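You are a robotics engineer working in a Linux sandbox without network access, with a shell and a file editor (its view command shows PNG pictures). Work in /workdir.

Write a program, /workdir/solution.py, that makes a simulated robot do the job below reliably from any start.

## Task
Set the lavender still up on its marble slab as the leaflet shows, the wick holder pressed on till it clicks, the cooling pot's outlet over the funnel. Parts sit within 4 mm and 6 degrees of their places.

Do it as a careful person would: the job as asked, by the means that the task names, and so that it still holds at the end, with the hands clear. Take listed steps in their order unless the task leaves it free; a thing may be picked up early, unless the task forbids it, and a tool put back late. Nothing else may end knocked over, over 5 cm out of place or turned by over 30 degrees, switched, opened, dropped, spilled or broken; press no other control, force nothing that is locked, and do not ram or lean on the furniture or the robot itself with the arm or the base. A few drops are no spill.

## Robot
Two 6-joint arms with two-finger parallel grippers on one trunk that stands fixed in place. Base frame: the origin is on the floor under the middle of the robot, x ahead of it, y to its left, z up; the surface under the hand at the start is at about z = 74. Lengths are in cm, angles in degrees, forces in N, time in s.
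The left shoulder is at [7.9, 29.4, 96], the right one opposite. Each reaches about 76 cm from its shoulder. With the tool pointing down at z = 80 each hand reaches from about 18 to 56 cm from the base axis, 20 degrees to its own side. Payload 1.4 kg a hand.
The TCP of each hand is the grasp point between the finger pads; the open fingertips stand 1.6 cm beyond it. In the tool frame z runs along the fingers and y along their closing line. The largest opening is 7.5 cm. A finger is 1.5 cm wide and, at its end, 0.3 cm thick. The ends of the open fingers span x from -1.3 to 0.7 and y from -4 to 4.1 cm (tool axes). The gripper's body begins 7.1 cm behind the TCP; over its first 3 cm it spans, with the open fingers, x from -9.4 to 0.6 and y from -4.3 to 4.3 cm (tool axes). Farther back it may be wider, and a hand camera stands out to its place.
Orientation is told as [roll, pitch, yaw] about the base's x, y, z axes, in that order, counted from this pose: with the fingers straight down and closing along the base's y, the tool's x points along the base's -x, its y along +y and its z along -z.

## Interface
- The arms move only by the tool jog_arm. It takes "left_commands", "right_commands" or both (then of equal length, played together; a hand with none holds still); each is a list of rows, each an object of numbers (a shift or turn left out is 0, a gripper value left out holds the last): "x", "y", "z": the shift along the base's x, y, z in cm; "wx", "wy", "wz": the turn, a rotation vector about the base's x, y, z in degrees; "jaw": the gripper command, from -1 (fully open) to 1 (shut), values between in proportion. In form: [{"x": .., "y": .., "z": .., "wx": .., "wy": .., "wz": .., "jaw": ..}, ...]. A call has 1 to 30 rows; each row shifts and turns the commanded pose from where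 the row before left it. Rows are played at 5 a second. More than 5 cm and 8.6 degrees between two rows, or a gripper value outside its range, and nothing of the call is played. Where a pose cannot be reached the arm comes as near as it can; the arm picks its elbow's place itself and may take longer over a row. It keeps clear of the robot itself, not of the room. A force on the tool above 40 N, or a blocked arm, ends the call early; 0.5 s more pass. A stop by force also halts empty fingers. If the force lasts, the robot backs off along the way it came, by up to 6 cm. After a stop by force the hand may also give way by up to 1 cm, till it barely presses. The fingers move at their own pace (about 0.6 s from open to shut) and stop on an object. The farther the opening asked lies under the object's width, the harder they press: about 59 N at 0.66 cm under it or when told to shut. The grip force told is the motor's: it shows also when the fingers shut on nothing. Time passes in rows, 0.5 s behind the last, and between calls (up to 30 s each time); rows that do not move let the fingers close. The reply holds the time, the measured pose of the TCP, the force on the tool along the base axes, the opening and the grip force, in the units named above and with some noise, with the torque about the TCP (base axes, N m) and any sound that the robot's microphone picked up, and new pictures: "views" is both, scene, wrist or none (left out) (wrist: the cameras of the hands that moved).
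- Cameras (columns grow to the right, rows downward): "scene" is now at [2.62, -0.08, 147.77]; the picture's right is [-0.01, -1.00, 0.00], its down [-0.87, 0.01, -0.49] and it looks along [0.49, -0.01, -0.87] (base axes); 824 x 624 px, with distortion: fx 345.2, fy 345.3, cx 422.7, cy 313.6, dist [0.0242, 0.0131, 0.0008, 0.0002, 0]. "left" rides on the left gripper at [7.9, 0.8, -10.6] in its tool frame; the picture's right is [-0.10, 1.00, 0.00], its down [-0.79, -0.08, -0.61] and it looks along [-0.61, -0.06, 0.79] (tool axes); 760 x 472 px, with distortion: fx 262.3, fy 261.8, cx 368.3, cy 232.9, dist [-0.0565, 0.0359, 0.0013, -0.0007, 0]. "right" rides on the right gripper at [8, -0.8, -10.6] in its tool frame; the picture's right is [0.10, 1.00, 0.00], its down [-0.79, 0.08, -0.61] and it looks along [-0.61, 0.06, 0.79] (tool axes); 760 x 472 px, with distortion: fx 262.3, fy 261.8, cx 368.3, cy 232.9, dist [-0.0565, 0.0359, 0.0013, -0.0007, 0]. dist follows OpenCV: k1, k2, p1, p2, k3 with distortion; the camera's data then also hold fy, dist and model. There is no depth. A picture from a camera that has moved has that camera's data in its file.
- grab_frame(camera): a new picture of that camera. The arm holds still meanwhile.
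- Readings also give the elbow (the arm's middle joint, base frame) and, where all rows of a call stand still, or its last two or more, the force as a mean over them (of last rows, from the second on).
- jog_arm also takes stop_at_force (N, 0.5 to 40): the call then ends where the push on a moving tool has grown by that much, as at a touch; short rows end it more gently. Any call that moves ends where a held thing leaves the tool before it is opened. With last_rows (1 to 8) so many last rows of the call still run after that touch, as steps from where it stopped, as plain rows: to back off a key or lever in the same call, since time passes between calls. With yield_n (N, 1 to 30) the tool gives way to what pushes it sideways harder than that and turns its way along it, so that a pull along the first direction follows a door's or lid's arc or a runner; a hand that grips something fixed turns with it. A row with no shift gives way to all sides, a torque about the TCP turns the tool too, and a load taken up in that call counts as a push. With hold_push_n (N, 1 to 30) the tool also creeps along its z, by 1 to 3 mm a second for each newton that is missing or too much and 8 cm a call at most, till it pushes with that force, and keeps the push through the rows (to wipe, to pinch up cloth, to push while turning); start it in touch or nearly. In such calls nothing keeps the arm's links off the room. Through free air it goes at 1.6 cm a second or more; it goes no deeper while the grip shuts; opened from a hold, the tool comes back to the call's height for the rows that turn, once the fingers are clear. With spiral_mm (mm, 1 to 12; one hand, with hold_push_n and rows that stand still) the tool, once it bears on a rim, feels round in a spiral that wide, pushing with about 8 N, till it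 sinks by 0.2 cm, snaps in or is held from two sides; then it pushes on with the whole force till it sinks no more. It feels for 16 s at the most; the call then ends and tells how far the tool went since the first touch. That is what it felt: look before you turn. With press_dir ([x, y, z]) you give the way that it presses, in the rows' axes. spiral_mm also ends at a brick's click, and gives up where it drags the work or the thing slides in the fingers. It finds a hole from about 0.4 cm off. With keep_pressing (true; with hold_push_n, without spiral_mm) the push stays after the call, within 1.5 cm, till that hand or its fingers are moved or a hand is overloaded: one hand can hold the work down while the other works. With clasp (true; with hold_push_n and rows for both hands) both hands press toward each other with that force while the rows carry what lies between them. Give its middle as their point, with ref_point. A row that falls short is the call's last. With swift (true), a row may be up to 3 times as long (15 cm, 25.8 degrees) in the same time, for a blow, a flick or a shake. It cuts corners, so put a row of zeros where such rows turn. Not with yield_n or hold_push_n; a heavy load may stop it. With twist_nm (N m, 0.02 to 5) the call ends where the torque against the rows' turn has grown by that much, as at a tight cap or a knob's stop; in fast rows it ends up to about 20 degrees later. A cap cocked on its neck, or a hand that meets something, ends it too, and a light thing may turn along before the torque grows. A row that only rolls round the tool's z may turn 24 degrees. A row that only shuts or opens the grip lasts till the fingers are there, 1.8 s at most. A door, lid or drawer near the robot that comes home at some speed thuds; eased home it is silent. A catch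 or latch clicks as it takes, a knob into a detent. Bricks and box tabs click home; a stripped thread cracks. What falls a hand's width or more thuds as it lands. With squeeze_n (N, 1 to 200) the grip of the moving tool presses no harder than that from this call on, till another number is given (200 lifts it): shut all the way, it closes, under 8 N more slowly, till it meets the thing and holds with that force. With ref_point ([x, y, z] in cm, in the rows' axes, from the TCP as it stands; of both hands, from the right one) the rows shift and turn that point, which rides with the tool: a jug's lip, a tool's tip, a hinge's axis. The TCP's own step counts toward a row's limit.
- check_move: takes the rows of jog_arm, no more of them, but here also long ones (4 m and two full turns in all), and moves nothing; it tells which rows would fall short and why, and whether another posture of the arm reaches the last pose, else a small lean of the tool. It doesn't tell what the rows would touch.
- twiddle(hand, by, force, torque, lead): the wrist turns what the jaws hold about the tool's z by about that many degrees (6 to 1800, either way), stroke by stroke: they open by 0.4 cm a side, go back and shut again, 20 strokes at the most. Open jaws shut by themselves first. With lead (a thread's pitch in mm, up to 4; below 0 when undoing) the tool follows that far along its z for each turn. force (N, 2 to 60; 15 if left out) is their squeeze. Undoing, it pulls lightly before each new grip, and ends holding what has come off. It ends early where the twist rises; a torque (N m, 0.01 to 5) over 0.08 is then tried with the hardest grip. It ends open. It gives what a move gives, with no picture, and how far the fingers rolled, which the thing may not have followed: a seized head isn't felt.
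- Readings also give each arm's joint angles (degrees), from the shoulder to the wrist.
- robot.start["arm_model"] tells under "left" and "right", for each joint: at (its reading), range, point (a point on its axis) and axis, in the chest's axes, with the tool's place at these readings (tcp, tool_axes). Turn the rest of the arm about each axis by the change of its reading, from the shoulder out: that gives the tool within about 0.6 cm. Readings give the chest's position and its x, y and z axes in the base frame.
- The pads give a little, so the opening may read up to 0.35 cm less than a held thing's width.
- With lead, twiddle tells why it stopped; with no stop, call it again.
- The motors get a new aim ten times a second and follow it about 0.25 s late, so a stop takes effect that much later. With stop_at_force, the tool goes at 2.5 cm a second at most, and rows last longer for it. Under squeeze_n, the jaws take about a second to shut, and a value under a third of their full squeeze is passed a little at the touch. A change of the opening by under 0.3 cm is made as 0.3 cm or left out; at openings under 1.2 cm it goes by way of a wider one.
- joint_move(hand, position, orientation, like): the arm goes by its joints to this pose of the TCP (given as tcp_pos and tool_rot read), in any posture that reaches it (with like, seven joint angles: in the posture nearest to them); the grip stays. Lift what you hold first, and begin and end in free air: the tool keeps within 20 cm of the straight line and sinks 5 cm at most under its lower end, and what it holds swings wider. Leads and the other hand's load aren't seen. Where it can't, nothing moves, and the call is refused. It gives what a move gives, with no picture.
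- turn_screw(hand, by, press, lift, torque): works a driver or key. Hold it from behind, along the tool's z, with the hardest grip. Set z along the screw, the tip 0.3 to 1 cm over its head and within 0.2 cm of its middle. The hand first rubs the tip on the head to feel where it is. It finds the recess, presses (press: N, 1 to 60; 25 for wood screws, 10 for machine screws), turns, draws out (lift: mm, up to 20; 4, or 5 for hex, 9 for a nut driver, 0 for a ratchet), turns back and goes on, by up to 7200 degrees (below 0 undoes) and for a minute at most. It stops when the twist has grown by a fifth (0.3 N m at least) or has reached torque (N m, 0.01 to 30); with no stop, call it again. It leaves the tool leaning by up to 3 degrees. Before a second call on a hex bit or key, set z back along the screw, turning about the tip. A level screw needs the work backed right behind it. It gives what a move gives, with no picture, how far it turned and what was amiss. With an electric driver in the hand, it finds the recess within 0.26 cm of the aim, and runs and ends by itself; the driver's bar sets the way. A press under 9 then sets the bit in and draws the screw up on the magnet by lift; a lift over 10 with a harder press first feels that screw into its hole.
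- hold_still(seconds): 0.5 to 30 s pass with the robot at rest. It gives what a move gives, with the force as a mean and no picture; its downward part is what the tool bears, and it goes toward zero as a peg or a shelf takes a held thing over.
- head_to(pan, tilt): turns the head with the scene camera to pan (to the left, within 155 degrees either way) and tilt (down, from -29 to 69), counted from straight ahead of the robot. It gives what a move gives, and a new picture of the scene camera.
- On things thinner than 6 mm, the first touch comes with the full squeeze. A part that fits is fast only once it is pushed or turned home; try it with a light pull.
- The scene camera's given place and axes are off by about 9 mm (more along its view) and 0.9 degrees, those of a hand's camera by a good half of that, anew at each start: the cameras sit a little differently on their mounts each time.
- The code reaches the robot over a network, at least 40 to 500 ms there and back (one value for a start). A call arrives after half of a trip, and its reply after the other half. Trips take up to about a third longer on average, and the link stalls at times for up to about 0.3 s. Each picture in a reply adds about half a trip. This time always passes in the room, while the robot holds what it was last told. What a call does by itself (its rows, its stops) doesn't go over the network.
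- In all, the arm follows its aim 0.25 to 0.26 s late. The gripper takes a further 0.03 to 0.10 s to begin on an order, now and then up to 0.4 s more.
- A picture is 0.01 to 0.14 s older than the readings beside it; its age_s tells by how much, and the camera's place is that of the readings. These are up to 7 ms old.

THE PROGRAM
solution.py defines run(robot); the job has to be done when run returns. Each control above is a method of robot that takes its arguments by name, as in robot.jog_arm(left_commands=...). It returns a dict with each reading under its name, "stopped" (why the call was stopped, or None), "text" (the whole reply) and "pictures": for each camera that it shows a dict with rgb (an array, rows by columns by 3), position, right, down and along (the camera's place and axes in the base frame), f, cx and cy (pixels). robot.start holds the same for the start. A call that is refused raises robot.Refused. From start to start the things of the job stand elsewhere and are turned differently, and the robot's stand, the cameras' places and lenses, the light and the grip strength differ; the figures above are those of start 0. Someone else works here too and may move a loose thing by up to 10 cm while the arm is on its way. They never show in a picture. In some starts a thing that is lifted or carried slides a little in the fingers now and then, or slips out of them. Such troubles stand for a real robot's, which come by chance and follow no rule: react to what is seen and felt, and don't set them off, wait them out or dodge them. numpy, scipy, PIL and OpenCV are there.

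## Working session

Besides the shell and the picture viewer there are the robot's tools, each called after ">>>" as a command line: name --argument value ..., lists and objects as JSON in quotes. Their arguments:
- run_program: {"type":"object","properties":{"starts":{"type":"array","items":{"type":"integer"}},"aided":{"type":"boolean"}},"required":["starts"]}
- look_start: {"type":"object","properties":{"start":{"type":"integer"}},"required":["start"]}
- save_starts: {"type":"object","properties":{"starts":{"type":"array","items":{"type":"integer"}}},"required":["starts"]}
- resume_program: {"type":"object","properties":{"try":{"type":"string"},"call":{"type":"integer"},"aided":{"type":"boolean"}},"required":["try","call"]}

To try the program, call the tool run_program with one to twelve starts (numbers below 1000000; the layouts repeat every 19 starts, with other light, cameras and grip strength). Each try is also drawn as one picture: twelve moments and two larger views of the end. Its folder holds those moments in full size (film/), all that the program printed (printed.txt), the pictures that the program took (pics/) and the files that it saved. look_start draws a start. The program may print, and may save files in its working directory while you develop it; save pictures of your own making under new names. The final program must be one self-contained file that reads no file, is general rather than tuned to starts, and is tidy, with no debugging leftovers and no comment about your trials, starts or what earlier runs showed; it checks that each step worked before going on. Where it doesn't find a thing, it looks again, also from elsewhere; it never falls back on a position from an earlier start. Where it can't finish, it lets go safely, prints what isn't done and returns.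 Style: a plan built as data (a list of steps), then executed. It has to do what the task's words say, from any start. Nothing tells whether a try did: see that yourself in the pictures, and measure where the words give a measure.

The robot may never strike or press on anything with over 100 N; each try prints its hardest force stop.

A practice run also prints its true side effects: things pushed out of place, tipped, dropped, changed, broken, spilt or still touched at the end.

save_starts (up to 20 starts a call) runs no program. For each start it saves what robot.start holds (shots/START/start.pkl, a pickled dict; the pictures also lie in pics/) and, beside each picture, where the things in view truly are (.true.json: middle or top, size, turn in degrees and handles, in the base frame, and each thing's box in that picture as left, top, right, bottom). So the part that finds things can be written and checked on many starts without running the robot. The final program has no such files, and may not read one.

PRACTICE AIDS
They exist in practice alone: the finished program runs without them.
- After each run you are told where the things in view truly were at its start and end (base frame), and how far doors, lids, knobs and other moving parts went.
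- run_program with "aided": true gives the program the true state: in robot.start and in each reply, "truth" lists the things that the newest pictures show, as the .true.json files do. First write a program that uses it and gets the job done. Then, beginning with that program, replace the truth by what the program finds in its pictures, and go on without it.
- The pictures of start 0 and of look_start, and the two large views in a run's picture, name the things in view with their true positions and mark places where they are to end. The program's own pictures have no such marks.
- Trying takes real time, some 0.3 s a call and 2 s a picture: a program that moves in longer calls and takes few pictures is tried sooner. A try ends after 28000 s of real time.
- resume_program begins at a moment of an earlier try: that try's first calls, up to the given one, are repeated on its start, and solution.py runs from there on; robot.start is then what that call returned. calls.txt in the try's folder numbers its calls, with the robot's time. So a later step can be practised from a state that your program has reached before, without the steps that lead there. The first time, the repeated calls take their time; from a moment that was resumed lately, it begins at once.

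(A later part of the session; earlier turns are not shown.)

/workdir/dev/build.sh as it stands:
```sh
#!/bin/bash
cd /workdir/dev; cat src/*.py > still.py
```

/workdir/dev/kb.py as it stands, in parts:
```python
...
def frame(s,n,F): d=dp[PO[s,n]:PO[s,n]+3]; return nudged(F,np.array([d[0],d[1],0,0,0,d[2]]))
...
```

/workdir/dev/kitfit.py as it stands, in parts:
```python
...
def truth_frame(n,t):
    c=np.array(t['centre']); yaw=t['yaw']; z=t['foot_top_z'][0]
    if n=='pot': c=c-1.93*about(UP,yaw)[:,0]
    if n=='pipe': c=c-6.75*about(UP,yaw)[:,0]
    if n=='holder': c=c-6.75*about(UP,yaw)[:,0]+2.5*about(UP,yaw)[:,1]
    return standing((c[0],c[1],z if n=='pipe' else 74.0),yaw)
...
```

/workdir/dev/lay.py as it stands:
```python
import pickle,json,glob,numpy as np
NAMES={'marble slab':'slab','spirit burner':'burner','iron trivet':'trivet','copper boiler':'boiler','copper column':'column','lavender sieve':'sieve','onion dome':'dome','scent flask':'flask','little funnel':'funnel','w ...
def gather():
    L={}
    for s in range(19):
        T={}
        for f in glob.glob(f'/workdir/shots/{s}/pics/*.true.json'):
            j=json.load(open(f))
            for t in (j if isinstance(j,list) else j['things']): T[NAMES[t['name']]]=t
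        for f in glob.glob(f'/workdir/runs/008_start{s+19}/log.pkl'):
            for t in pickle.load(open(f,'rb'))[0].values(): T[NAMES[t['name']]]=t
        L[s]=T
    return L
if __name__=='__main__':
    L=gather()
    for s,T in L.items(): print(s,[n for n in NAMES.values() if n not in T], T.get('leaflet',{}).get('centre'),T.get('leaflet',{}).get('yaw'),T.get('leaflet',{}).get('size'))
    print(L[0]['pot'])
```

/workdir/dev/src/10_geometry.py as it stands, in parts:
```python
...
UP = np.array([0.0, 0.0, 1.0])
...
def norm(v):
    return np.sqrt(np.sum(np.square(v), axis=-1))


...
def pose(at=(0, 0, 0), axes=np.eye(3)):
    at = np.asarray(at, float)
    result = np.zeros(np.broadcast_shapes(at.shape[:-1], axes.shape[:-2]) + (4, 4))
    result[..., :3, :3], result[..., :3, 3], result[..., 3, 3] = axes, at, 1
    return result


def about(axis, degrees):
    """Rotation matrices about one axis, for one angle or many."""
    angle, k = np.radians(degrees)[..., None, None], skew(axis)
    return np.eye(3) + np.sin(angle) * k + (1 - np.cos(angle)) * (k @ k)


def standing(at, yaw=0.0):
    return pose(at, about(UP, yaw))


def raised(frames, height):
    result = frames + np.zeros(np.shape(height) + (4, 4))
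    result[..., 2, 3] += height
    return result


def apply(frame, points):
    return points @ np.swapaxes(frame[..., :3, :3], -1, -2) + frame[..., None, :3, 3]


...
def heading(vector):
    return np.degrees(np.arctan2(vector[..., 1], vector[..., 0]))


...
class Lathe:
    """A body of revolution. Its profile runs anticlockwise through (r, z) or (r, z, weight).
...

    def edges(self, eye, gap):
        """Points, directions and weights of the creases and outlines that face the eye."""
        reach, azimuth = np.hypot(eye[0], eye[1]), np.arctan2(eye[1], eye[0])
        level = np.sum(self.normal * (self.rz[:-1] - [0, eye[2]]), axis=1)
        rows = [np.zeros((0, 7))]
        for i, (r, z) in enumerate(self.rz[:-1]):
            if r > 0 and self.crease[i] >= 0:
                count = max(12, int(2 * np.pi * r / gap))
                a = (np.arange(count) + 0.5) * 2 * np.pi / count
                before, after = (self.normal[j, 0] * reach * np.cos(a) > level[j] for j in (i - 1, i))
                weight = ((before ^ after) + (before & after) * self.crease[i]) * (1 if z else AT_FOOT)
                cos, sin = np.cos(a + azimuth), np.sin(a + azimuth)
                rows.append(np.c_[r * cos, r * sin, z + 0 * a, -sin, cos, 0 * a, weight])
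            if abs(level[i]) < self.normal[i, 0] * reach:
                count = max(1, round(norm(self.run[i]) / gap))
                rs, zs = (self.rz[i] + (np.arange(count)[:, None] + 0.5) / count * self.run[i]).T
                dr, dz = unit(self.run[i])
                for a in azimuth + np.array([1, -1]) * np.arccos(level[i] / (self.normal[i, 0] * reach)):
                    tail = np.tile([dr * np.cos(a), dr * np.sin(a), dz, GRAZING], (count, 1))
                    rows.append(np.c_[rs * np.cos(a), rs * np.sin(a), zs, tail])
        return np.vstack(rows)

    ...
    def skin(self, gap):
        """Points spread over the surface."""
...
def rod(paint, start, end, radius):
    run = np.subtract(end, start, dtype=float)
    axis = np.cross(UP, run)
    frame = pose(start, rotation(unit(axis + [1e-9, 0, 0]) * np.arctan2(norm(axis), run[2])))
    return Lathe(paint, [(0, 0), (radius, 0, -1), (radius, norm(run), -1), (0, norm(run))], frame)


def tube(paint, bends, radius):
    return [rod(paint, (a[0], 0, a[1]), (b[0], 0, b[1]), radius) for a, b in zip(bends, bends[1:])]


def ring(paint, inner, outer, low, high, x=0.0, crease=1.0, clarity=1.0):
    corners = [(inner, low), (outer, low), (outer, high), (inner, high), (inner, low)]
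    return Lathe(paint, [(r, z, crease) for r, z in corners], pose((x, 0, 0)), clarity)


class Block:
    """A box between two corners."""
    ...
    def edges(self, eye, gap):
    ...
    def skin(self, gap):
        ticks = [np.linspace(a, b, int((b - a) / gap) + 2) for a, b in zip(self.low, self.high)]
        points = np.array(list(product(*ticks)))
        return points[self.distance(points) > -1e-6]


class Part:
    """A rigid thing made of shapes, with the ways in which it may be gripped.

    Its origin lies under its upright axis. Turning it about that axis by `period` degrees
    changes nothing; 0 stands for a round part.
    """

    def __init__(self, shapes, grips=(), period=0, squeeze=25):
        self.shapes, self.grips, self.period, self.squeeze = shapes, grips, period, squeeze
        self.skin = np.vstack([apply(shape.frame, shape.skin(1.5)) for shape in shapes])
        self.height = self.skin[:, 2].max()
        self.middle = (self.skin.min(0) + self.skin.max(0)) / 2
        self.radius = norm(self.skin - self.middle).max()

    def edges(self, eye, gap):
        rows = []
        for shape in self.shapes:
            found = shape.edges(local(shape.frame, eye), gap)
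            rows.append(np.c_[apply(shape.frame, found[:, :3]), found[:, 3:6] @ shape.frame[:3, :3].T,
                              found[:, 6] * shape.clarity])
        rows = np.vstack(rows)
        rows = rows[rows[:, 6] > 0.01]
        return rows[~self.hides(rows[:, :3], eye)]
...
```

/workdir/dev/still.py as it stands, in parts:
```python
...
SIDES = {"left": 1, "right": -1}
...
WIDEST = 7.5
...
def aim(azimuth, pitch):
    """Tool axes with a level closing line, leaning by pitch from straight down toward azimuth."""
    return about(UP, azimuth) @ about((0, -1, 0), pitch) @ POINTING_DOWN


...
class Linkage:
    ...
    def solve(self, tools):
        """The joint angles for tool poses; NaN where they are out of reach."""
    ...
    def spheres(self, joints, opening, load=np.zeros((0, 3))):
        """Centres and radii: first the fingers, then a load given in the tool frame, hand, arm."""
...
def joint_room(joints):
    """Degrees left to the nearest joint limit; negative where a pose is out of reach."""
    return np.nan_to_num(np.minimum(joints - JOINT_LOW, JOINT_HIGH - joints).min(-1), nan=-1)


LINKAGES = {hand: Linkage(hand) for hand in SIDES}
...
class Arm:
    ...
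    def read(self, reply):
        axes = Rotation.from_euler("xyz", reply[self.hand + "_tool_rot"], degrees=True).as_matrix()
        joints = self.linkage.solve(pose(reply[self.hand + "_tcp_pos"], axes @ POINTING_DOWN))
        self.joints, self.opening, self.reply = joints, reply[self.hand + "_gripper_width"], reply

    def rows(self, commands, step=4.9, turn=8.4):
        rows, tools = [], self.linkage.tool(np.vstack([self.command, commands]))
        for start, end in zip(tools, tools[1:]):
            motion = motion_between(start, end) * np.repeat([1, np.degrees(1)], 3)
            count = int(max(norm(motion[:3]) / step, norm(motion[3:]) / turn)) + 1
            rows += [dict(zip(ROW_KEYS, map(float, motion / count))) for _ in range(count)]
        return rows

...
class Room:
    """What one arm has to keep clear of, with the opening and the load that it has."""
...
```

View /workdir/pics/a.png

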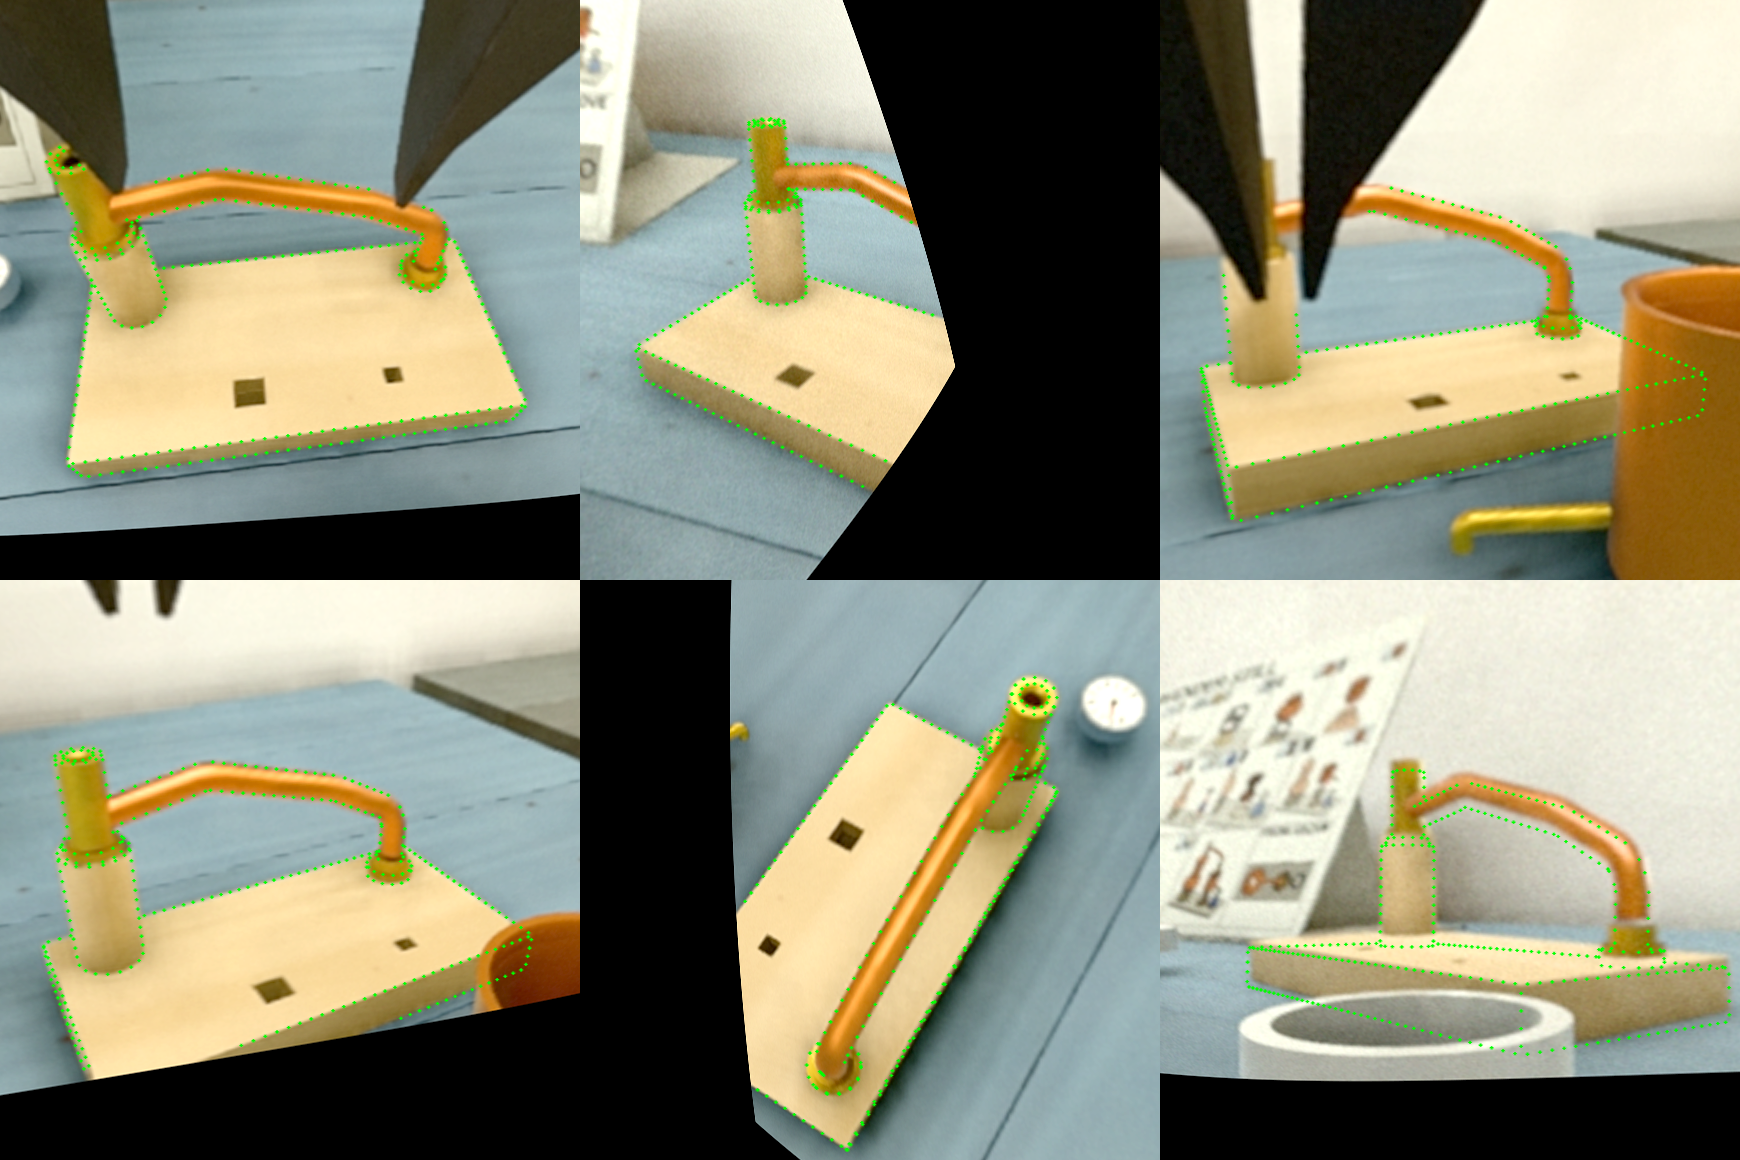

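```bash
cd /workdir/dev; export OMP_NUM_THREADS=1 OPENBLAS_NUM_THREADS=1; cat bund.py | cut -c1-260 | head -60; cat fing.py | cut -c1-220 | head -40
```

```text
from vis0 import *
def relocate(shapes0,shapes,I,Xl):
    out=np.zeros_like(Xl)
    for k,(s0,s) in enumerate(zip(shapes0,shapes)):
        m=I[:,0]==k
        if not m.any(): continue
        j=I[m,1].astype(int); u=I[m,2:3]
        if isinstance(s,Lathe):
            a=np.arctan2(Xl[m,1]-s0.at[1],Xl[m,0]-s0.at[0]); d=np.vstack([s.d,[0,0]]); rz=s.p[j]+u*d[j]
            out[m]=np.c_[rz[:,0]*np.cos(a),rz[:,0]*np.sin(a),rz[:,1]]+s.at
        else: out[m]=s.relocate(s0,j,u,Xl[m])
    return out
def _rl(s,s0,j,u,X):
    A=np.array([x[0] for x in s.segs]); B=np.array([x[1] for x in s.segs]); return A[j]+u*(B[j]-A[j])
Lines.relocate=_rl
class Box(Lines):
    def __init__(s,lo,hi,foot=.5):
        s.lo,s.hi=np.array(lo,float),np.array(hi,float); (x0,y0,z0),(x1,y1,z1)=lo,hi; s.foot=foot
        c=[(x0,y0),(x1,y0),(x1,y1),(x0,y1)]
        Lines.__init__(s,[((*c[i],z),(*c[(i+1)%4],z)) for z in (z1,z0) for i in range(4)])
    def edges(s,C,gap):
        X,T,W,I=Lines.edges(s,C,gap); return X,T,np.where(I[:,0]>3,s.foot,1),I
    def hides(s,X,C):
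        D=C-X; D=np.where(abs(D)<1e-9,1e-9,D); a=(s.lo+.02-X)/D; b=(s.hi-.02-X)/D
        t0=np.minimum(a,b).max(1); t1=np.maximum(a,b).min(1); return (t0<t1)&(t1>0)&(t0<1)
def bundle(views,makers,params,free,sg=1.2,psig=.15,csig=(1.5,1.5,1.5,.06,.06,.06),minpx=0):
    """views: (View,{name:T}); makers: name->f(params); free: keys"""
    n=len(free); H=np.eye(n)/psig**2; b=np.zeros(n); keep=[]; P=np.diag(1/np.array(csig)**2)
    S={k:f(params) for k,f in makers.items()}
    dS={}
    for name,f in makers.items():
        dS[name]=[(i,f({**params,k:params[k]+1e-3})) for i,k in enumerate(free) if k.startswith(name.split()[-1][:4]+'.')]
    cnt=np.zeros(n)
    for v,B in views:
        Js=[];rs=[];ws=[]
        for name,T in B.items():
            if name not in S: continue
            c=(T[:3,3]-v.T[:3,3])@v.T[:3,:3]
            if name!='slab' and (c[2]<3 or np.linalg.norm(c)>45 or not v.usable(v.px(T[:3,3][None]),-60)[0] and not(0<v.px(T[:3,3][None])[0,0]<760 and 0<v.px(T[:3,3][None])[0,1]<472)): continue
            near=[(S[o],To) for o,To in B.items() if o!=name and o in S and np.linalg.norm(To[:3,3]-T[:3,3])<22]
            X,D,W,I=outline(v,S[name],T,near)
            if not len(X): continue
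            uv,nn=normals(v,X,D); ok=v.usable(uv)
            if ok.sum()<5: continue
            X,W,I,uv,nn=X[ok],W[ok],I[ok],uv[ok],nn[ok]
            off,g=scan(v,uv,nn,int(2*sg+2)); r,st=pick(off,g,np.zeros(len(X)),sg); G=jacpx(v,X,nn)
            w=W*np.minimum(st/0.05,1)**2/(1+(r/(sg*.7))**2)**2
            J=np.zeros((len(X),6+n)); J[:,:6]=-np.c_[G,np.cross(X-v.T[:3,3],G)]; Xl=app(inv(T),X)
            for i,sh in dS[name]: J[:,6+i]=((app(T,relocate(S[name],sh,I,Xl))-X)*G).sum(1)/1e-3
            Js.append(J); rs.append(r); ws.append(w)
        if not Js: keep.append(None); continue
        J=np.vstack(Js); r=np.concatenate(rs); w=np.concatenate(ws); A=(J.T*w)@J; c=(J.T*w)@r
        v.rms=np.sqrt((w*r*r).sum()/w.sum()); v.good=np.mean(abs(r)<1); v.npts=len(r)
        Ai=np.linalg.inv(A[:6,:6]+P); c0=c[:6]-P@diff(v.T,v.T0); v.cov=Ai
        H+=A[6:,6:]-A[6:,:6]@Ai@A[:6,6:]; b+=c[6:]-A[6:,:6]@Ai@c0; keep.append((Ai,c0,A[:6,6:]))
    d=np.linalg.solve(H,b) if n else b
    for (v,B),k in zip(views,keep):
        if k: v.T=nudge(v.T,k[0]@(k[1]-k[2]@d))
    for k,x in zip(free,d): params[k]+=x
    return dict(zip(free,np.sqrt(np.diag(np.linalg.inv(H))))) if n else {}
from vis0 import *
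from lib1 import *
from scipy.optimize import least_squares
items=[]  # (key, view, width)
T,out=pickle.load(open('../runs/007_start0/log.pkl','rb'))
NOM={}
for s in range(19):
    st=pickle.load(open(f'../shots/{s}/start.pkl','rb'))
    for h in ('left','right'):
        v=View(st['pictures'][h]); M=inv(pose(rpy(st[h+'_tool_rot']),st[h+'_tcp_pos']))@v.T; NOM.setdefault(h,[]).append(M)
        items.append(((s,h),v,7.5))
for h in NOM:
    A=np.array(NOM[h]); print(h,A[:,:3,3].mean(0).round(3),A[:,:3,3].std(0)); R=Rot.from_matrix(A[:,:3,:3]).mean(); print(R.as_rotvec().round(4).tolist(),A[:,:3,3].mean(0).round(3).tolist(),(Rot.from_matrix(A[:,:3,:3])*R
for h in ('left','right'):
    for qc,last,pic in out['jaw'+h][:3]: items.append(((0,h),View(pic),last[h+'_gripper_width'])); print(last[h+'_gripper_width'])
keys=sorted({i[0] for i in items}); mount={k:np.zeros(6) for k in keys}
P=np.array([[-4.72,0,-4.29],[-1.4,0,0.45],[-.4,0,1.5],[.55,0,1.6],[.6,.25,1.6],[.68,.67,-1.31],[.64,1.9,-4.13]])
P0=P.copy()
def pts(P,w):
    X=[];D=[];B=[]
    for sg in (1,-1):
        Q=P*[1,sg,1]+[0,sg*w/2,0]
        for j in range(len(P)-1):
            m=max(3,int(np.linalg.norm(P0[j+1]-P0[j])/.2)); u=(np.arange(m)+.5)/m
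            X.append(Q[j]+u[:,None]*(Q[j+1]-Q[j])); D.append(np.tile(Q[j+1]-Q[j],(m,1))); b=np.zeros((m,len(P))); b[:,j]=1-u; b[:,j+1]=u; B.append(np.c_[b,np.full(m,sg)])
    return np.vstack(X),np.vstack(D),np.vstack(B)
ms=np.array([.3,.3,.3,.006,.006,.006])
for it,sg in enumerate([12,8,6,4,3,2,1.5,1,1,.8,.8,.8,.8]):
    n=len(P)*3; N=n+6*len(keys); H=np.zeros((N,N)); b=np.zeros(N); res=[]
    ps=np.full((len(P),3),.4 if it>3 else 1e-3); ps[:4,1]=min(.02,ps[0,0]); ps=ps.ravel()
    H[:n,:n]=np.diag(1/ps**2); b[:n]=(P0-P).ravel()/ps**2
    for i,k in enumerate(keys): s=slice(n+6*i,n+6*i+6); H[s,s]=np.diag(1/ms**2); b[s]=-mount[k]/ms**2
    for k,v,w in items:
        v.T=nudge(NOM[k[1]],mount[k]); X,D,B=pts(P,w); uv,nn=normals(v,X,D); nn*=B[:,-1:]
        off,g=scan(v,uv,nn,int(2*sg+1))
        Pp=uv[:,None]+off[...,None]*nn[:,None]; lum=lambda d:v.sample(Pp+d*nn[:,None]).mean(2)
        dark=np.percentile(v.img[380:470,300:440].mean(2),60)
        a,c=lum(-2),lum(2); 
        if it==0 and k==keys[0]: print('pol',np.mean(np.sign(v.sample((uv+8*nn)[None])-v.sample((uv-8*nn)[None]))))
        g=g*(np.minimum(a,c)<dark+.1)*(c>a)
```

```bash
cd /workdir/dev; export OMP_NUM_THREADS=1 OPENBLAS_NUM_THREADS=1; python - <<'E'
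s=open('src/10_geometry.py').read()
old=s[s.index('class Part:'):s.index('    def edges(self, eye, gap):\n        rows = []\n        for shape')]
new='''class Part:
    """A rigid thing made of shapes, with the ways in which it may be gripped.

    Its origin lies under its upright axis. Turning it about that axis by `period` degrees
    changes nothing; 0 stands for a round part.
    """

    def __init__(self, shapes, grips=(), period=0):
        self.shapes, self.grips, self.period = shapes, grips, period
        self.skin = np.vstack([apply(shape.frame, shape.skin(1.5)) for shape in shapes])
        self.height = self.skin[:, 2].max()
        self.middle = (self.skin.min(0) + self.skin.max(0)) / 2
        self.radius = norm(self.skin - self.middle).max()

'''
open('src/10_geometry.py','w').write(s.replace(old,new))
E
cat > src/30_kit.py <<'E'

# ------------------------------------------------------------------------------------ the kit

@dataclass(frozen=True)
class Grip:
    """A grip across an upright band: its width, and how far down the fingertips reach.

    A pinch on a wall lies `beside` the part's axis by the wall's radius.
    """
    width: float
    tips: float
    beside: float = 0.0
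    squeeze: float = 25.0
    steepest: float = 75.0

    @property
    def opening(self):
        return min(self.width + 2.0, WIDEST)

    def tools(self, azimuths, pitches):
        """Tool poses in the part's frame."""
        axes, tilt = aim(azimuths, pitches), np.radians(pitches)
        height = self.tips + 0.68 * np.cos(tilt) + np.maximum(0.68 * np.sin(tilt), -0.32 * np.sin(tilt))
        return pose(height[..., None] * UP + axes @ (0.2, self.beside, -0.9), axes)


def wall_grips(width, tips, radius):
    return [Grip(width, tips, side * radius, squeeze=60, steepest=50) for side in (1, -1)]


KIT = {
    "slab": Part([Block("white", (-15.48, -6.78, 0), (15.48, 6.78, 1.34), crease=0.6),
                  ring("brass", 2.42, 3.58, 1.34, 2, x=-9.3, crease=0.6),
                  ring("brass", 2.97, 3.21, 1.34, 2, x=4.2, crease=0.6),
                  ring("brass", 2.28, 2.51, 1.34, 2, x=11.43, crease=0.6)], period=360),
    "burner": Part([Lathe("brass", [(0, 0), (2.05, 0), (2.2, 0.15), (2.2, 2.07, 1), (1.78, 2.4), (0.6, 2.4, 0.5),
                                    (0.6, 3.08), (0.48, 3.2, 0.4), (0, 3.2)])], [Grip(4.4, 1.05)]),
    "wick holder": Part([Lathe("steel", [(0, 0), (1.05, 0), (1.05, 1.3), (0, 1.3)]),
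                         Lathe("white", [(0, 1.3), (0.34, 1.3, 0.3), (0.34, 1.9), (0, 1.9)])],
                        [Grip(2.1, 0.3, squeeze=60)]),
    "trivet": Part([ring("black", 3.85, 4.25, low, low + 0.97, crease=0.15) for low in (0, 4.83)]
                   + [Block("black", (3.88, -0.68, 0.97), (4.17, 0.68, 4.83), standing((0, 0, 0), yaw), crease=0)
                      for yaw in (45, 135, 225, 315)], wall_grips(0.42, 4.4, 4.03), period=90),
    "boiler": Part([Lathe("copper", [(0, 0), (3.65, 0), (3.65, 0.72, 0), (4.45, 0.72, 0), (4.98, 2.1), (4.98, 3.1),
                                     (4.19, 4.63), (2.93, 5.58, 1), (2.93, 7.4), (2.67, 7.4, 1), (2.56, 7.1),
                                     (2.56, 0.7, 0), (0, 0.7)])], [Grip(5.86, 5.95, squeeze=35)]),
    "column": Part([Lathe("copper", [(1.87, 0, 0), (2.38, 0), (2.38, 1.16, 0), (2.9, 1.16), (2.9, 5.7), (2.65, 5.7, 1),
                                     (2.56, 5.4), (2.56, 1.4, 0), (1.87, 1.4, 0), (1.87, 0, 0)])], [Grip(5.8, 3.7)]),
    "sieve": Part([Lathe("steel", [(0, 0), (2.4, 0), (2.4, 2.8), (0.3, 2.8, 0), (0.3, 4.6, 0), (0.65, 4.6), (0.65, 6),
                                   (0, 6)]), ring("purple", 0.4, 2.1, 2.8, 2.9, clarity=0)], [Grip(1.3, 4.7)]),
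    "dome": Part([Lathe("copper", [(0, 0), (2.39, 0), (2.39, 0.92, 0), (2.87, 0.92, 0), (3.44, 1.9), (3.44, 2.76),
                                   (2.54, 3.93), (1.16, 4.99, 1), (1.16, 6.6), (0.89, 6.6, 0.3), (0.71, 6.4, 1),
                                   (0.71, 5, 0), (0, 5)])], [Grip(2.32, 5.25)]),
    "flask": Part([Lathe("blue", [(0, 0), (2.1, 0), (2.1, 2.39, 0.7), (0.94, 3.52, 0.3), (0.94, 5), (0.72, 5, 0.5),
                                  (0.6, 4.85), (0.6, 3, 0), (0, 3)])], [Grip(1.88, 3.75)]),
    "funnel": Part([Lathe("white", [(0, 0), (0.42, 0), (0.55, 0.22), (0.55, 0.92), (1.8, 2.1, 1), (1.8, 2.9),
                                    (1.47, 2.9), (1.47, 2.11, 0.5), (0.15, 1.1), (0, 1.1)])], [Grip(3.6, 1.7)]),
    "pedestal": Part([Lathe("walnut", [(0, 0), (2.8, 0), (2.8, 0.92, 0.7), (1.59, 2.16, 0.3), (1.59, 4.4), (2.8, 5.6, 1),
                                       (2.8, 7), (2.24, 7, 0.3), (2.08, 6.8, 0.7), (2.08, 6.41, 0.5), (0, 6.41)])],
                     [Grip(5.6, 5.4)]),
    "pot": Part([Lathe("copper", [(0, 0), (1.9, 0), (1.9, 0.58, 0), (3.41, 0.58), (3.41, 7.2), (3.52, 7.5), (3.2, 7.5, 1),
                                  (3.13, 7.2), (3.13, 1, 0), (0, 1)])]
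                + tube("brass", [(3.3, 1.92), (6.9, 1.72), (7.2, 1.45), (7.21, 1)], 0.3),
                wall_grips(0.35, 5.7, 3.25), period=360),
    "coil": Part([Lathe("brass", [(0, 0), (3, 0), (3, 0.31, 0.5), (0, 0.31)]),
                  ring("copper", 1.6, 2.45, 0.31, 6.2, clarity=0), rod("brass", (0, 0, 6.2), (0, 0, 8.42), 0.48),
                  Lathe("brass", [(0, 8.42), (1.14, 8.42), (1.14, 10.5), (0.88, 10.5, 0.3), (0.71, 10.29, 1),
                                  (0.71, 9, 0), (0, 9)])], [Grip(2.28, 8.6)]),
    "pipe": Part([Lathe("brass", [(0, 4.7), (0.57, 4.7), (0.57, 5.88, 0), (1.05, 5.88, 0.3), (1.05, 6.26), (0.78, 6.26, 0),
                                  (0.78, 9.5), (0.48, 9.5, 0.5), (0.48, 8.2, 0), (0, 8.2)]),
                  Lathe("brass", [(0, 0), (0.57, 0), (0.57, 1.18, 0), (1.05, 1.18, 0.3), (1.05, 1.7), (0, 1.7)],
                        pose((13.5, 0, 0)))]
                 + tube("copper", [(0.3, 7.16), (4.52, 7.9), (10.36, 6.19), (13.11, 4.69), (13.56, 3.78), (13.5, 1.7)], 0.53),
                 [Grip(1.56, 7.0, squeeze=60), Grip(1.56, 8.15, squeeze=60)], period=360),
    "thermometer": Part([Lathe("steel", [(0, 0), (0.36, 0), (0.36, 1.2, 0), (1.5, 1.2), (1.5, 2.3), (0, 2.3)]),
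                         Lathe("white", [(0, 2.29), (1.35, 2.29, -1), (1.35, 2.31), (0, 2.31)], clarity=0.5)],
                        [Grip(3.0, 1.0)]),
    "holder": Part([Block("wood", (-2.25, -7.02, 0), (15.78, 2.0, 1.76), crease=0.5),
                    Lathe("wood", [(0, 1.76), (1.27, 1.76, 0), (1.27, 6.48), (0, 6.48)])], period=360),
    "leaflet": Part([Block("white", (-21, 0, 0), (21, 0.3, 29.7), pose(axes=about((1, 0, 0), -27.0))),
                     Block("white", (-15, 10, 0), (15, 19.3, 15), clarity=0)], period=360),
}


@dataclass(frozen=True)
class Step:
    """Puts a part on its seat, a pose in the frame of what it stands on, `depth` deep in it."""
    part: str
    onto: str
    seat: tuple
    depth: float
    clicks: bool = False


PLAN = [
    Step("burner", "slab", (-9.3, 0, 1.4), 0.6),
    Step("wick holder", "burner", (0, 0, 2.4), 0.8, clicks=True),
    Step("trivet", "slab", (-9.3, 0, 1.4), 0.6),
    Step("boiler", "trivet", (0, 0, 5.08), 0.72),
    Step("column", "boiler", (0, 0, 6.24), 1.16),
    Step("sieve", "column", (0, 0, 1.4), 4.3),
    Step("dome", "column", (0, 0, 4.78), 0.92),
    Step("flask", "slab", (11.43, 0, 1.4), 0.6),
    Step("funnel", "flask", (0, 0, 3.95), 1.05),
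    Step("pedestal", "slab", (4.2, 0, 1.4), 0.6),
    Step("pot", "pedestal", (0, 0, 6.42), 0.58),
    Step("coil", "pot", (0, 0, 1.1), 6.4),
    Step("pipe", "dome", (0, 0, 0.72), 1.2),
    Step("thermometer", "pipe", (0, 0, 8.3), 1.2),
]

E
cat > src/72_grips.py <<'E'

AZIMUTHS = np.arange(0, 360, 10.0)
PITCHES = np.array([-30, -15, 0, 15, 25, 35, 45, 52, 58, 64, 70, 75.0])


def awkwardness(room, tools, lifts, bias):
    """How ill the arm is placed at tool poses and above them; infinite where it can't be there."""
    joints = room.linkage.solve(raised(tools[..., None, :, :], np.array(lifts)))
    spare = np.minimum(joint_room(joints - bias), joints[..., 2] - 28).min(-1)
    cost = np.where(spare > 3, 2.5 * np.exp(-np.nan_to_num(spare) / 9), np.inf)
    within = np.isfinite(cost)
    if within.any():
        gaps = room.gaps(joints[within].reshape(-1, 6))[1].reshape(within.sum(), len(lifts), -1).min(1)
        fingers, rest = np.split(gaps, [2 * len(room.linkage.finger)], axis=1)
        blocked = (fingers.min(1) < 0.08) | (rest.min(1) < 0.8)
        cost[within] += np.where(blocked, np.inf, 0.1 * np.exp(-fingers / 0.4).sum(1) + 5 * np.exp(-rest.min(1) / 1.1))
    return cost

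E
python - <<'E'
s=open('/workdir/dev/src/72_grips.py').read()
s=s.replace("    spare = np.minimum(joint_room(joints - bias), joints[..., 2] - 28).min(-1)\n    cost = np.where(spare > 3, 2.5 * np.exp(-np.nan_to_num(spare) / 9), np.inf)","    spare = joint_room(joints - bias).min(-1)\n    cost = np.where(spare > 4, 2.5 * np.exp(-abs(spare) / 9), np.inf)")
open('/workdir/dev/src/72_grips.py','w').write(s)
E
./build.sh; cat > feas.py <<'E'
from kitfit import *
from lay import gather
from multiprocessing import Pool
import time
L=gather()
PARK={h:LINKAGES[h].solve(pose([25,48*s,100],aim(40.*s,0.))) for h,s in SIDES.items()}
def frames(T):
    W={n:truth_frame(n,t) for n,t in T.items() if n!='leaflet'}; W['holder']=raised(W['pipe'],-.6)
    if 'leaflet' in T: t=T['leaflet']; W['leaflet']=standing((*t['centre'][:2],74),t['yaw'])@pose((0,-9.65,0))
    else: W['leaflet']=standing((max(66,apply(W['slab'],KIT['slab'].skin)[:,0].max()+8),0,74),-90)
    return W
def job(s):
    W=frames(L[s]); out=f'{s:2}'; t0=time.time()
    for st in PLAN:
        part=KIT[st.part]; G=W[st.onto]@pose(st.seat); G[:3,:3]=W['slab'][:3,:3]; best=(np.inf,); can=''
        for h in SIDES:
            o='left' if h=='right' else 'right'; c,r=LINKAGES[o].spheres(PARK[o],7.5); other=(c[-13:],r[-13:])
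            for g in part.grips:
                P=PITCHES[PITCHES<=g.steepest]; tools=g.tools(AZIMUTHS[None],P[:,None]+0*AZIMUTHS)
                c1=awkwardness(Room(LINKAGES[h],[(KIT[n],F) for n,F in W.items()],other,g.opening),W[st.part]@tools,(0,1.5,4),0)
                c2=awkwardness(Room(LINKAGES[h],[(KIT[n],G if n==st.part else F) for n,F in W.items()],other,g.opening),G@tools,(0,1.5,st.depth+2.5),0)
                c=np.min([c1+np.roll(c2,k,1) for k in range(0,36,max(1,part.period//10))],0)+(P[:,None]/50)**2
                i,j=np.unravel_index(c.argmin(),c.shape)
                if c[i,j]<best[0]: best=(c[i,j],h,P[i])
                if np.isfinite(c1).any(): can+=h[0]
                if np.isfinite(c2).any(): can+=h[0].upper()
        out+=f' {st.part[:3]}:'+(f'{best[1][0]}{best[2]:.0f}/{best[0]:.1f}' if np.isfinite(best[0]) else 'X'+''.join(sorted(set(can))))
        W[st.part]=G
    return out+f' {time.time()-t0:.0f}s'
if __name__=='__main__':
  with Pool(2) as p:
    for r in p.imap(job,range(19)): print(r,flush=True)
E
time python feas.py
```

```text
 0 bur:l15/0.9 wic:l15/1.1 tri:l15/0.9 boi:l15/1.2 col:l25/1.4 sie:l25/1.1 dom:l35/1.3 fla:r0/0.8 fun:r0/0.8 ped:r25/1.1 pot:r15/1.5 coi:r25/1.2 pip:r45/1.5 the:r45/1.8 7s
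 1 bur:l25/1.0 wic:l25/1.5 tri:l25/1.0 boi:l25/1.3 col:l35/1.5 sie:l35/1.4 dom:l45/1.5 fla:r15/0.7 fun:r15/0.8 ped:r25/1.0 pot:r15/1.1 coi:r25/1.3 pip:r52/2.3 the:r45/2.5 6s
 2 bur:l25/1.1 wic:l15/1.1 tri:l15/0.9 boi:l15/1.1 col:l25/1.4 sie:l25/1.2 dom:l35/1.3 fla:r15/0.8 fun:XLR ped:r25/1.1 pot:r35/3.1 coi:r45/1.5 pip:r64/2.4 the:l35/1.3 6s
 3 bur:l25/1.7 wic:l15/1.1 tri:l15/0.9 boi:l15/1.1 col:l25/1.4 sie:l25/1.1 dom:l35/1.3 fla:r45/1.5 fun:r45/1.6 ped:r25/1.3 pot:r35/1.4 coi:r45/1.6 pip:r45/1.9 the:r35/1.3 6s
 4 bur:l-15/1.0 wic:l-15/1.2 tri:l15/0.9 boi:l15/1.1 col:l35/1.5 sie:l25/1.1 dom:l25/1.1 fla:r15/0.7 fun:r15/0.8 ped:r25/1.0 pot:r0/1.7 coi:r25/1.2 pip:r35/1.5 the:r35/2.2 7s
 5 bur:r15/0.9 wic:r25/1.4 tri:r15/0.9 boi:r35/1.5 col:l52/2.8 sie:r25/1.1 dom:l58/2.6 fla:r35/1.3 fun:r25/1.2 ped:r15/1.0 pot:r15/1.7 coi:r70/3.4 pip:XLRr the:r35/1.3 6s
 6 bur:l35/1.4 wic:l35/1.8 tri:l35/1.5 boi:l45/1.7 col:l52/2.3 sie:l52/1.9 dom:l52/1.9 fla:r15/0.8 fun:r45/3.2 ped:r15/1.0 pot:r25/1.1 coi:r35/1.2 pip:XLRr the:r45/1.9 5s
 7 bur:l15/0.9 wic:l-15/1.2 tri:l15/0.9 boi:l15/1.1 col:l25/1.3 sie:l35/1.2 dom:l25/1.2 fla:r0/0.8 fun:r15/0.8 ped:r15/1.1 pot:r15/1.3 coi:r25/1.2 pip:r35/1.4 the:r35/1.4 7s
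 8 bur:l35/1.7 wic:l15/1.2 tri:l15/0.9 boi:l15/1.1 col:l25/1.4 sie:l25/1.1 dom:l25/1.1 fla:r15/0.7 fun:r25/1.0 ped:l25/1.3 pot:r15/1.2 coi:r25/1.3 pip:r45/1.5 the:XLR 7s
 9 bur:r25/1.1 wic:r25/1.3 tri:l35/1.3 boi:l45/1.7 col:l45/2.0 sie:r45/1.5 dom:l52/1.9 fla:r15/0.7 fun:r0/0.8 ped:r25/1.1 pot:r15/1.3 coi:r35/1.4 pip:r52/1.9 the:r45/1.9 6s
10 bur:l25/1.0 wic:l35/2.1 tri:l15/1.0 boi:l25/1.2 col:l45/1.9 sie:r35/1.3 dom:l35/1.3 fla:r15/0.7 fun:r15/0.8 ped:r15/1.0 pot:XLRr coi:r25/1.2 pip:r45/1.6 the:XLR 6s
11 bur:l25/1.2 wic:l25/1.3 tri:l25/1.1 boi:l35/1.4 col:l35/1.7 sie:l45/1.5 dom:l45/1.6 fla:r15/0.8 fun:r15/0.8 ped:r25/1.1 pot:r15/1.1 coi:r45/1.6 pip:r52/1.9 the:r45/2.0 7s
12 bur:l15/0.9 wic:r15/1.2 tri:l15/0.9 boi:l15/1.0 col:l25/1.3 sie:l25/1.1 dom:l25/1.1 fla:r25/0.9 fun:r15/0.8 ped:r0/1.0 pot:r15/1.4 coi:r25/1.2 pip:r35/1.5 the:r35/1.5 9s
13 bur:l25/1.2 wic:l35/1.4 tri:l25/1.2 boi:l35/1.4 col:l35/1.8 sie:l45/1.6 dom:l45/1.6 fla:r35/1.2 fun:r35/1.3 ped:r0/1.0 pot:r25/1.1 coi:r25/1.1 pip:r64/3.1 the:r35/1.6 6s
14 bur:r15/0.9 wic:l25/1.4 tri:l25/1.1 boi:r45/3.9 col:XLR sie:r35/1.3 dom:l45/1.6 fla:r45/1.5 fun:r45/1.9 ped:r15/0.9 pot:r0/1.9 coi:r35/1.2 pip:r45/1.7 the:r35/1.7 6s
15 bur:l0/1.0 wic:l15/1.1 tri:l15/0.9 boi:l15/1.0 col:l15/1.3 sie:l-30/1.7 dom:l25/1.1 fla:r15/0.8 fun:r25/0.9 ped:r0/0.9 pot:r15/1.0 coi:r25/1.1 pip:r35/1.3 the:r35/1.3 8s
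16 bur:l15/0.9 wic:r15/1.1 tri:r15/1.0 boi:l25/1.2 col:l35/1.6 sie:l45/1.5 dom:l35/1.4 fla:r15/0.7 fun:r15/0.8 ped:r15/0.9 pot:r15/1.0 coi:r25/1.1 pip:r35/1.4 the:XLR 7s
17 bur:l15/1.0 wic:XLR tri:l15/0.9 boi:l25/1.2 col:l25/1.4 sie:l35/1.3 dom:l35/1.3 fla:r45/2.5 fun:r35/1.2 ped:r15/1.0 pot:r15/1.1 coi:r25/1.2 pip:r35/1.5 the:r35/1.4 6s
18 bur:l45/2.0 wic:l15/1.2 tri:l15/0.9 boi:l25/1.2 col:l25/1.3 sie:l35/1.3 dom:l35/1.3 fla:r25/1.0 fun:r25/0.9 ped:r15/1.0 pot:r25/1.2 coi:r35/1.3 pip:r35/1.5 the:r35/1.4 6s
real	1m5.420s
user	1m50.383s
sys	0m5.304s
```

```bash
cd /workdir/dev; export OMP_NUM_THREADS=1 OPENBLAS_NUM_THREADS=1; cat > t.py <<'E'
from feas import *
for s,name in ((5,'pipe'),(6,'pipe'),(10,'pot'),(14,'column')):
    W=frames(L[s])
    for st in PLAN:
        G=W[st.onto]@pose(st.seat); G[:3,:3]=W['slab'][:3,:3]
        if st.part==name: break
        W[st.part]=G
    print(s,name,W[name][:3,3],heading(W[name][:3,0]),G[:3,3],heading(G[:3,0]),W['leaflet'][:3,3])
    if name=='column': continue
    for h in SIDES:
        part=KIT[name]; g=part.grips[-1]; P=PITCHES[PITCHES<=g.steepest][:9]; tools=g.tools(AZIMUTHS[None],P[:,None]+0*AZIMUTHS); rows=[]
        for F,l in ((W[name],(0,1.5)),(G,(0,2.5))):
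            q=LINKAGES[h].solve(raised((F@tools)[:,:,None],np.array(l))); r=joint_room(q).min(-1)
            c=awkwardness(Room(LINKAGES[h],[(KIT[n],F if n==name else X) for n,X in W.items()],([],[]),g.opening),F@tools,l,0)
            rows.append([''.join('#' if np.isfinite(b) else 'c' if a>4 else '+' if a>0 else '.' for a,b in zip(x,y)) for x,y in zip(r,c)])
        if h=='left': left=rows[1]
        else:
            for p,a,b,c in zip(P,*rows,left): print(f'{p:4.0f}',a,b,c)
E
python t.py
```

```text
5 pipe [ 58.5  -41.25  74.6 ] -90.0 [ 45.57 -23.08  92.22] 69.0 [68.78  0.   74.  ]
 -30 ...................#+...........##.. ......#...........#+................ ....................................
 -15 ...................#............+#.. .................................... ....................................
   0 .................................... .................................... ....................................
  15 .......+++.......................... .............................+++.... ....................................
  25 .+#############..................... .........................+########## ....................................
  35 .###############.................... #.......................############ ....................................
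  45 .###############.................... #+......................############ ....................................
  52 .##c#####c######.................... #+......................###c######## ....................................
  58 .##cc####c######.................... #+......................###c######## ....................................
6 pipe [ 63.5  -26.25  74.6 ] -90.0 [54.53 -6.63 92.22] 155.0 [70.99  0.   74.  ]
 -30 .....................#.............. .................................... ....................................
 -15 .................................... .................................... ....................................
   0 .................................... .................................... ....................................
  15 .................................... .................................... ....................................
  25 .......+####........................ .................................... ....................................
  35 ....###########..................... ......................+++........... ....................................
  45 ...+############.................... ...................#########........ ....................................
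  52 ...c#####c#######................... ..................#########c#....... ...............#####................
  58 ...c#####c#######................... ..................#########c#+...... .............########...............
10 pot [ 60.78 -19.79  74.  ] 68.0 [ 46.32 -17.89  81.82] -87.0 [66.  0. 74.]
 -30 ...................cc............... ccc.................ccc+..........+c ....................................
 -15 ...................cc............... cccc+..............+ccc............c ....................................
   0 ...................+#............... ###########+++++++###c+............+ ....................................
  15 .......................####+........ ####################+............... ....................................
  25 ......................############.. +###################................ ....................................
  35 ......................#c############ .##################+................ ....................................
  45 #.....................+ccccccccc#### ..c################................. cc####+............................c
14 column [71.8 19.2 74. ] -81.0 [50.48 -5.21 86.72] -88.0 [66.12  0.   74.  ]
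```

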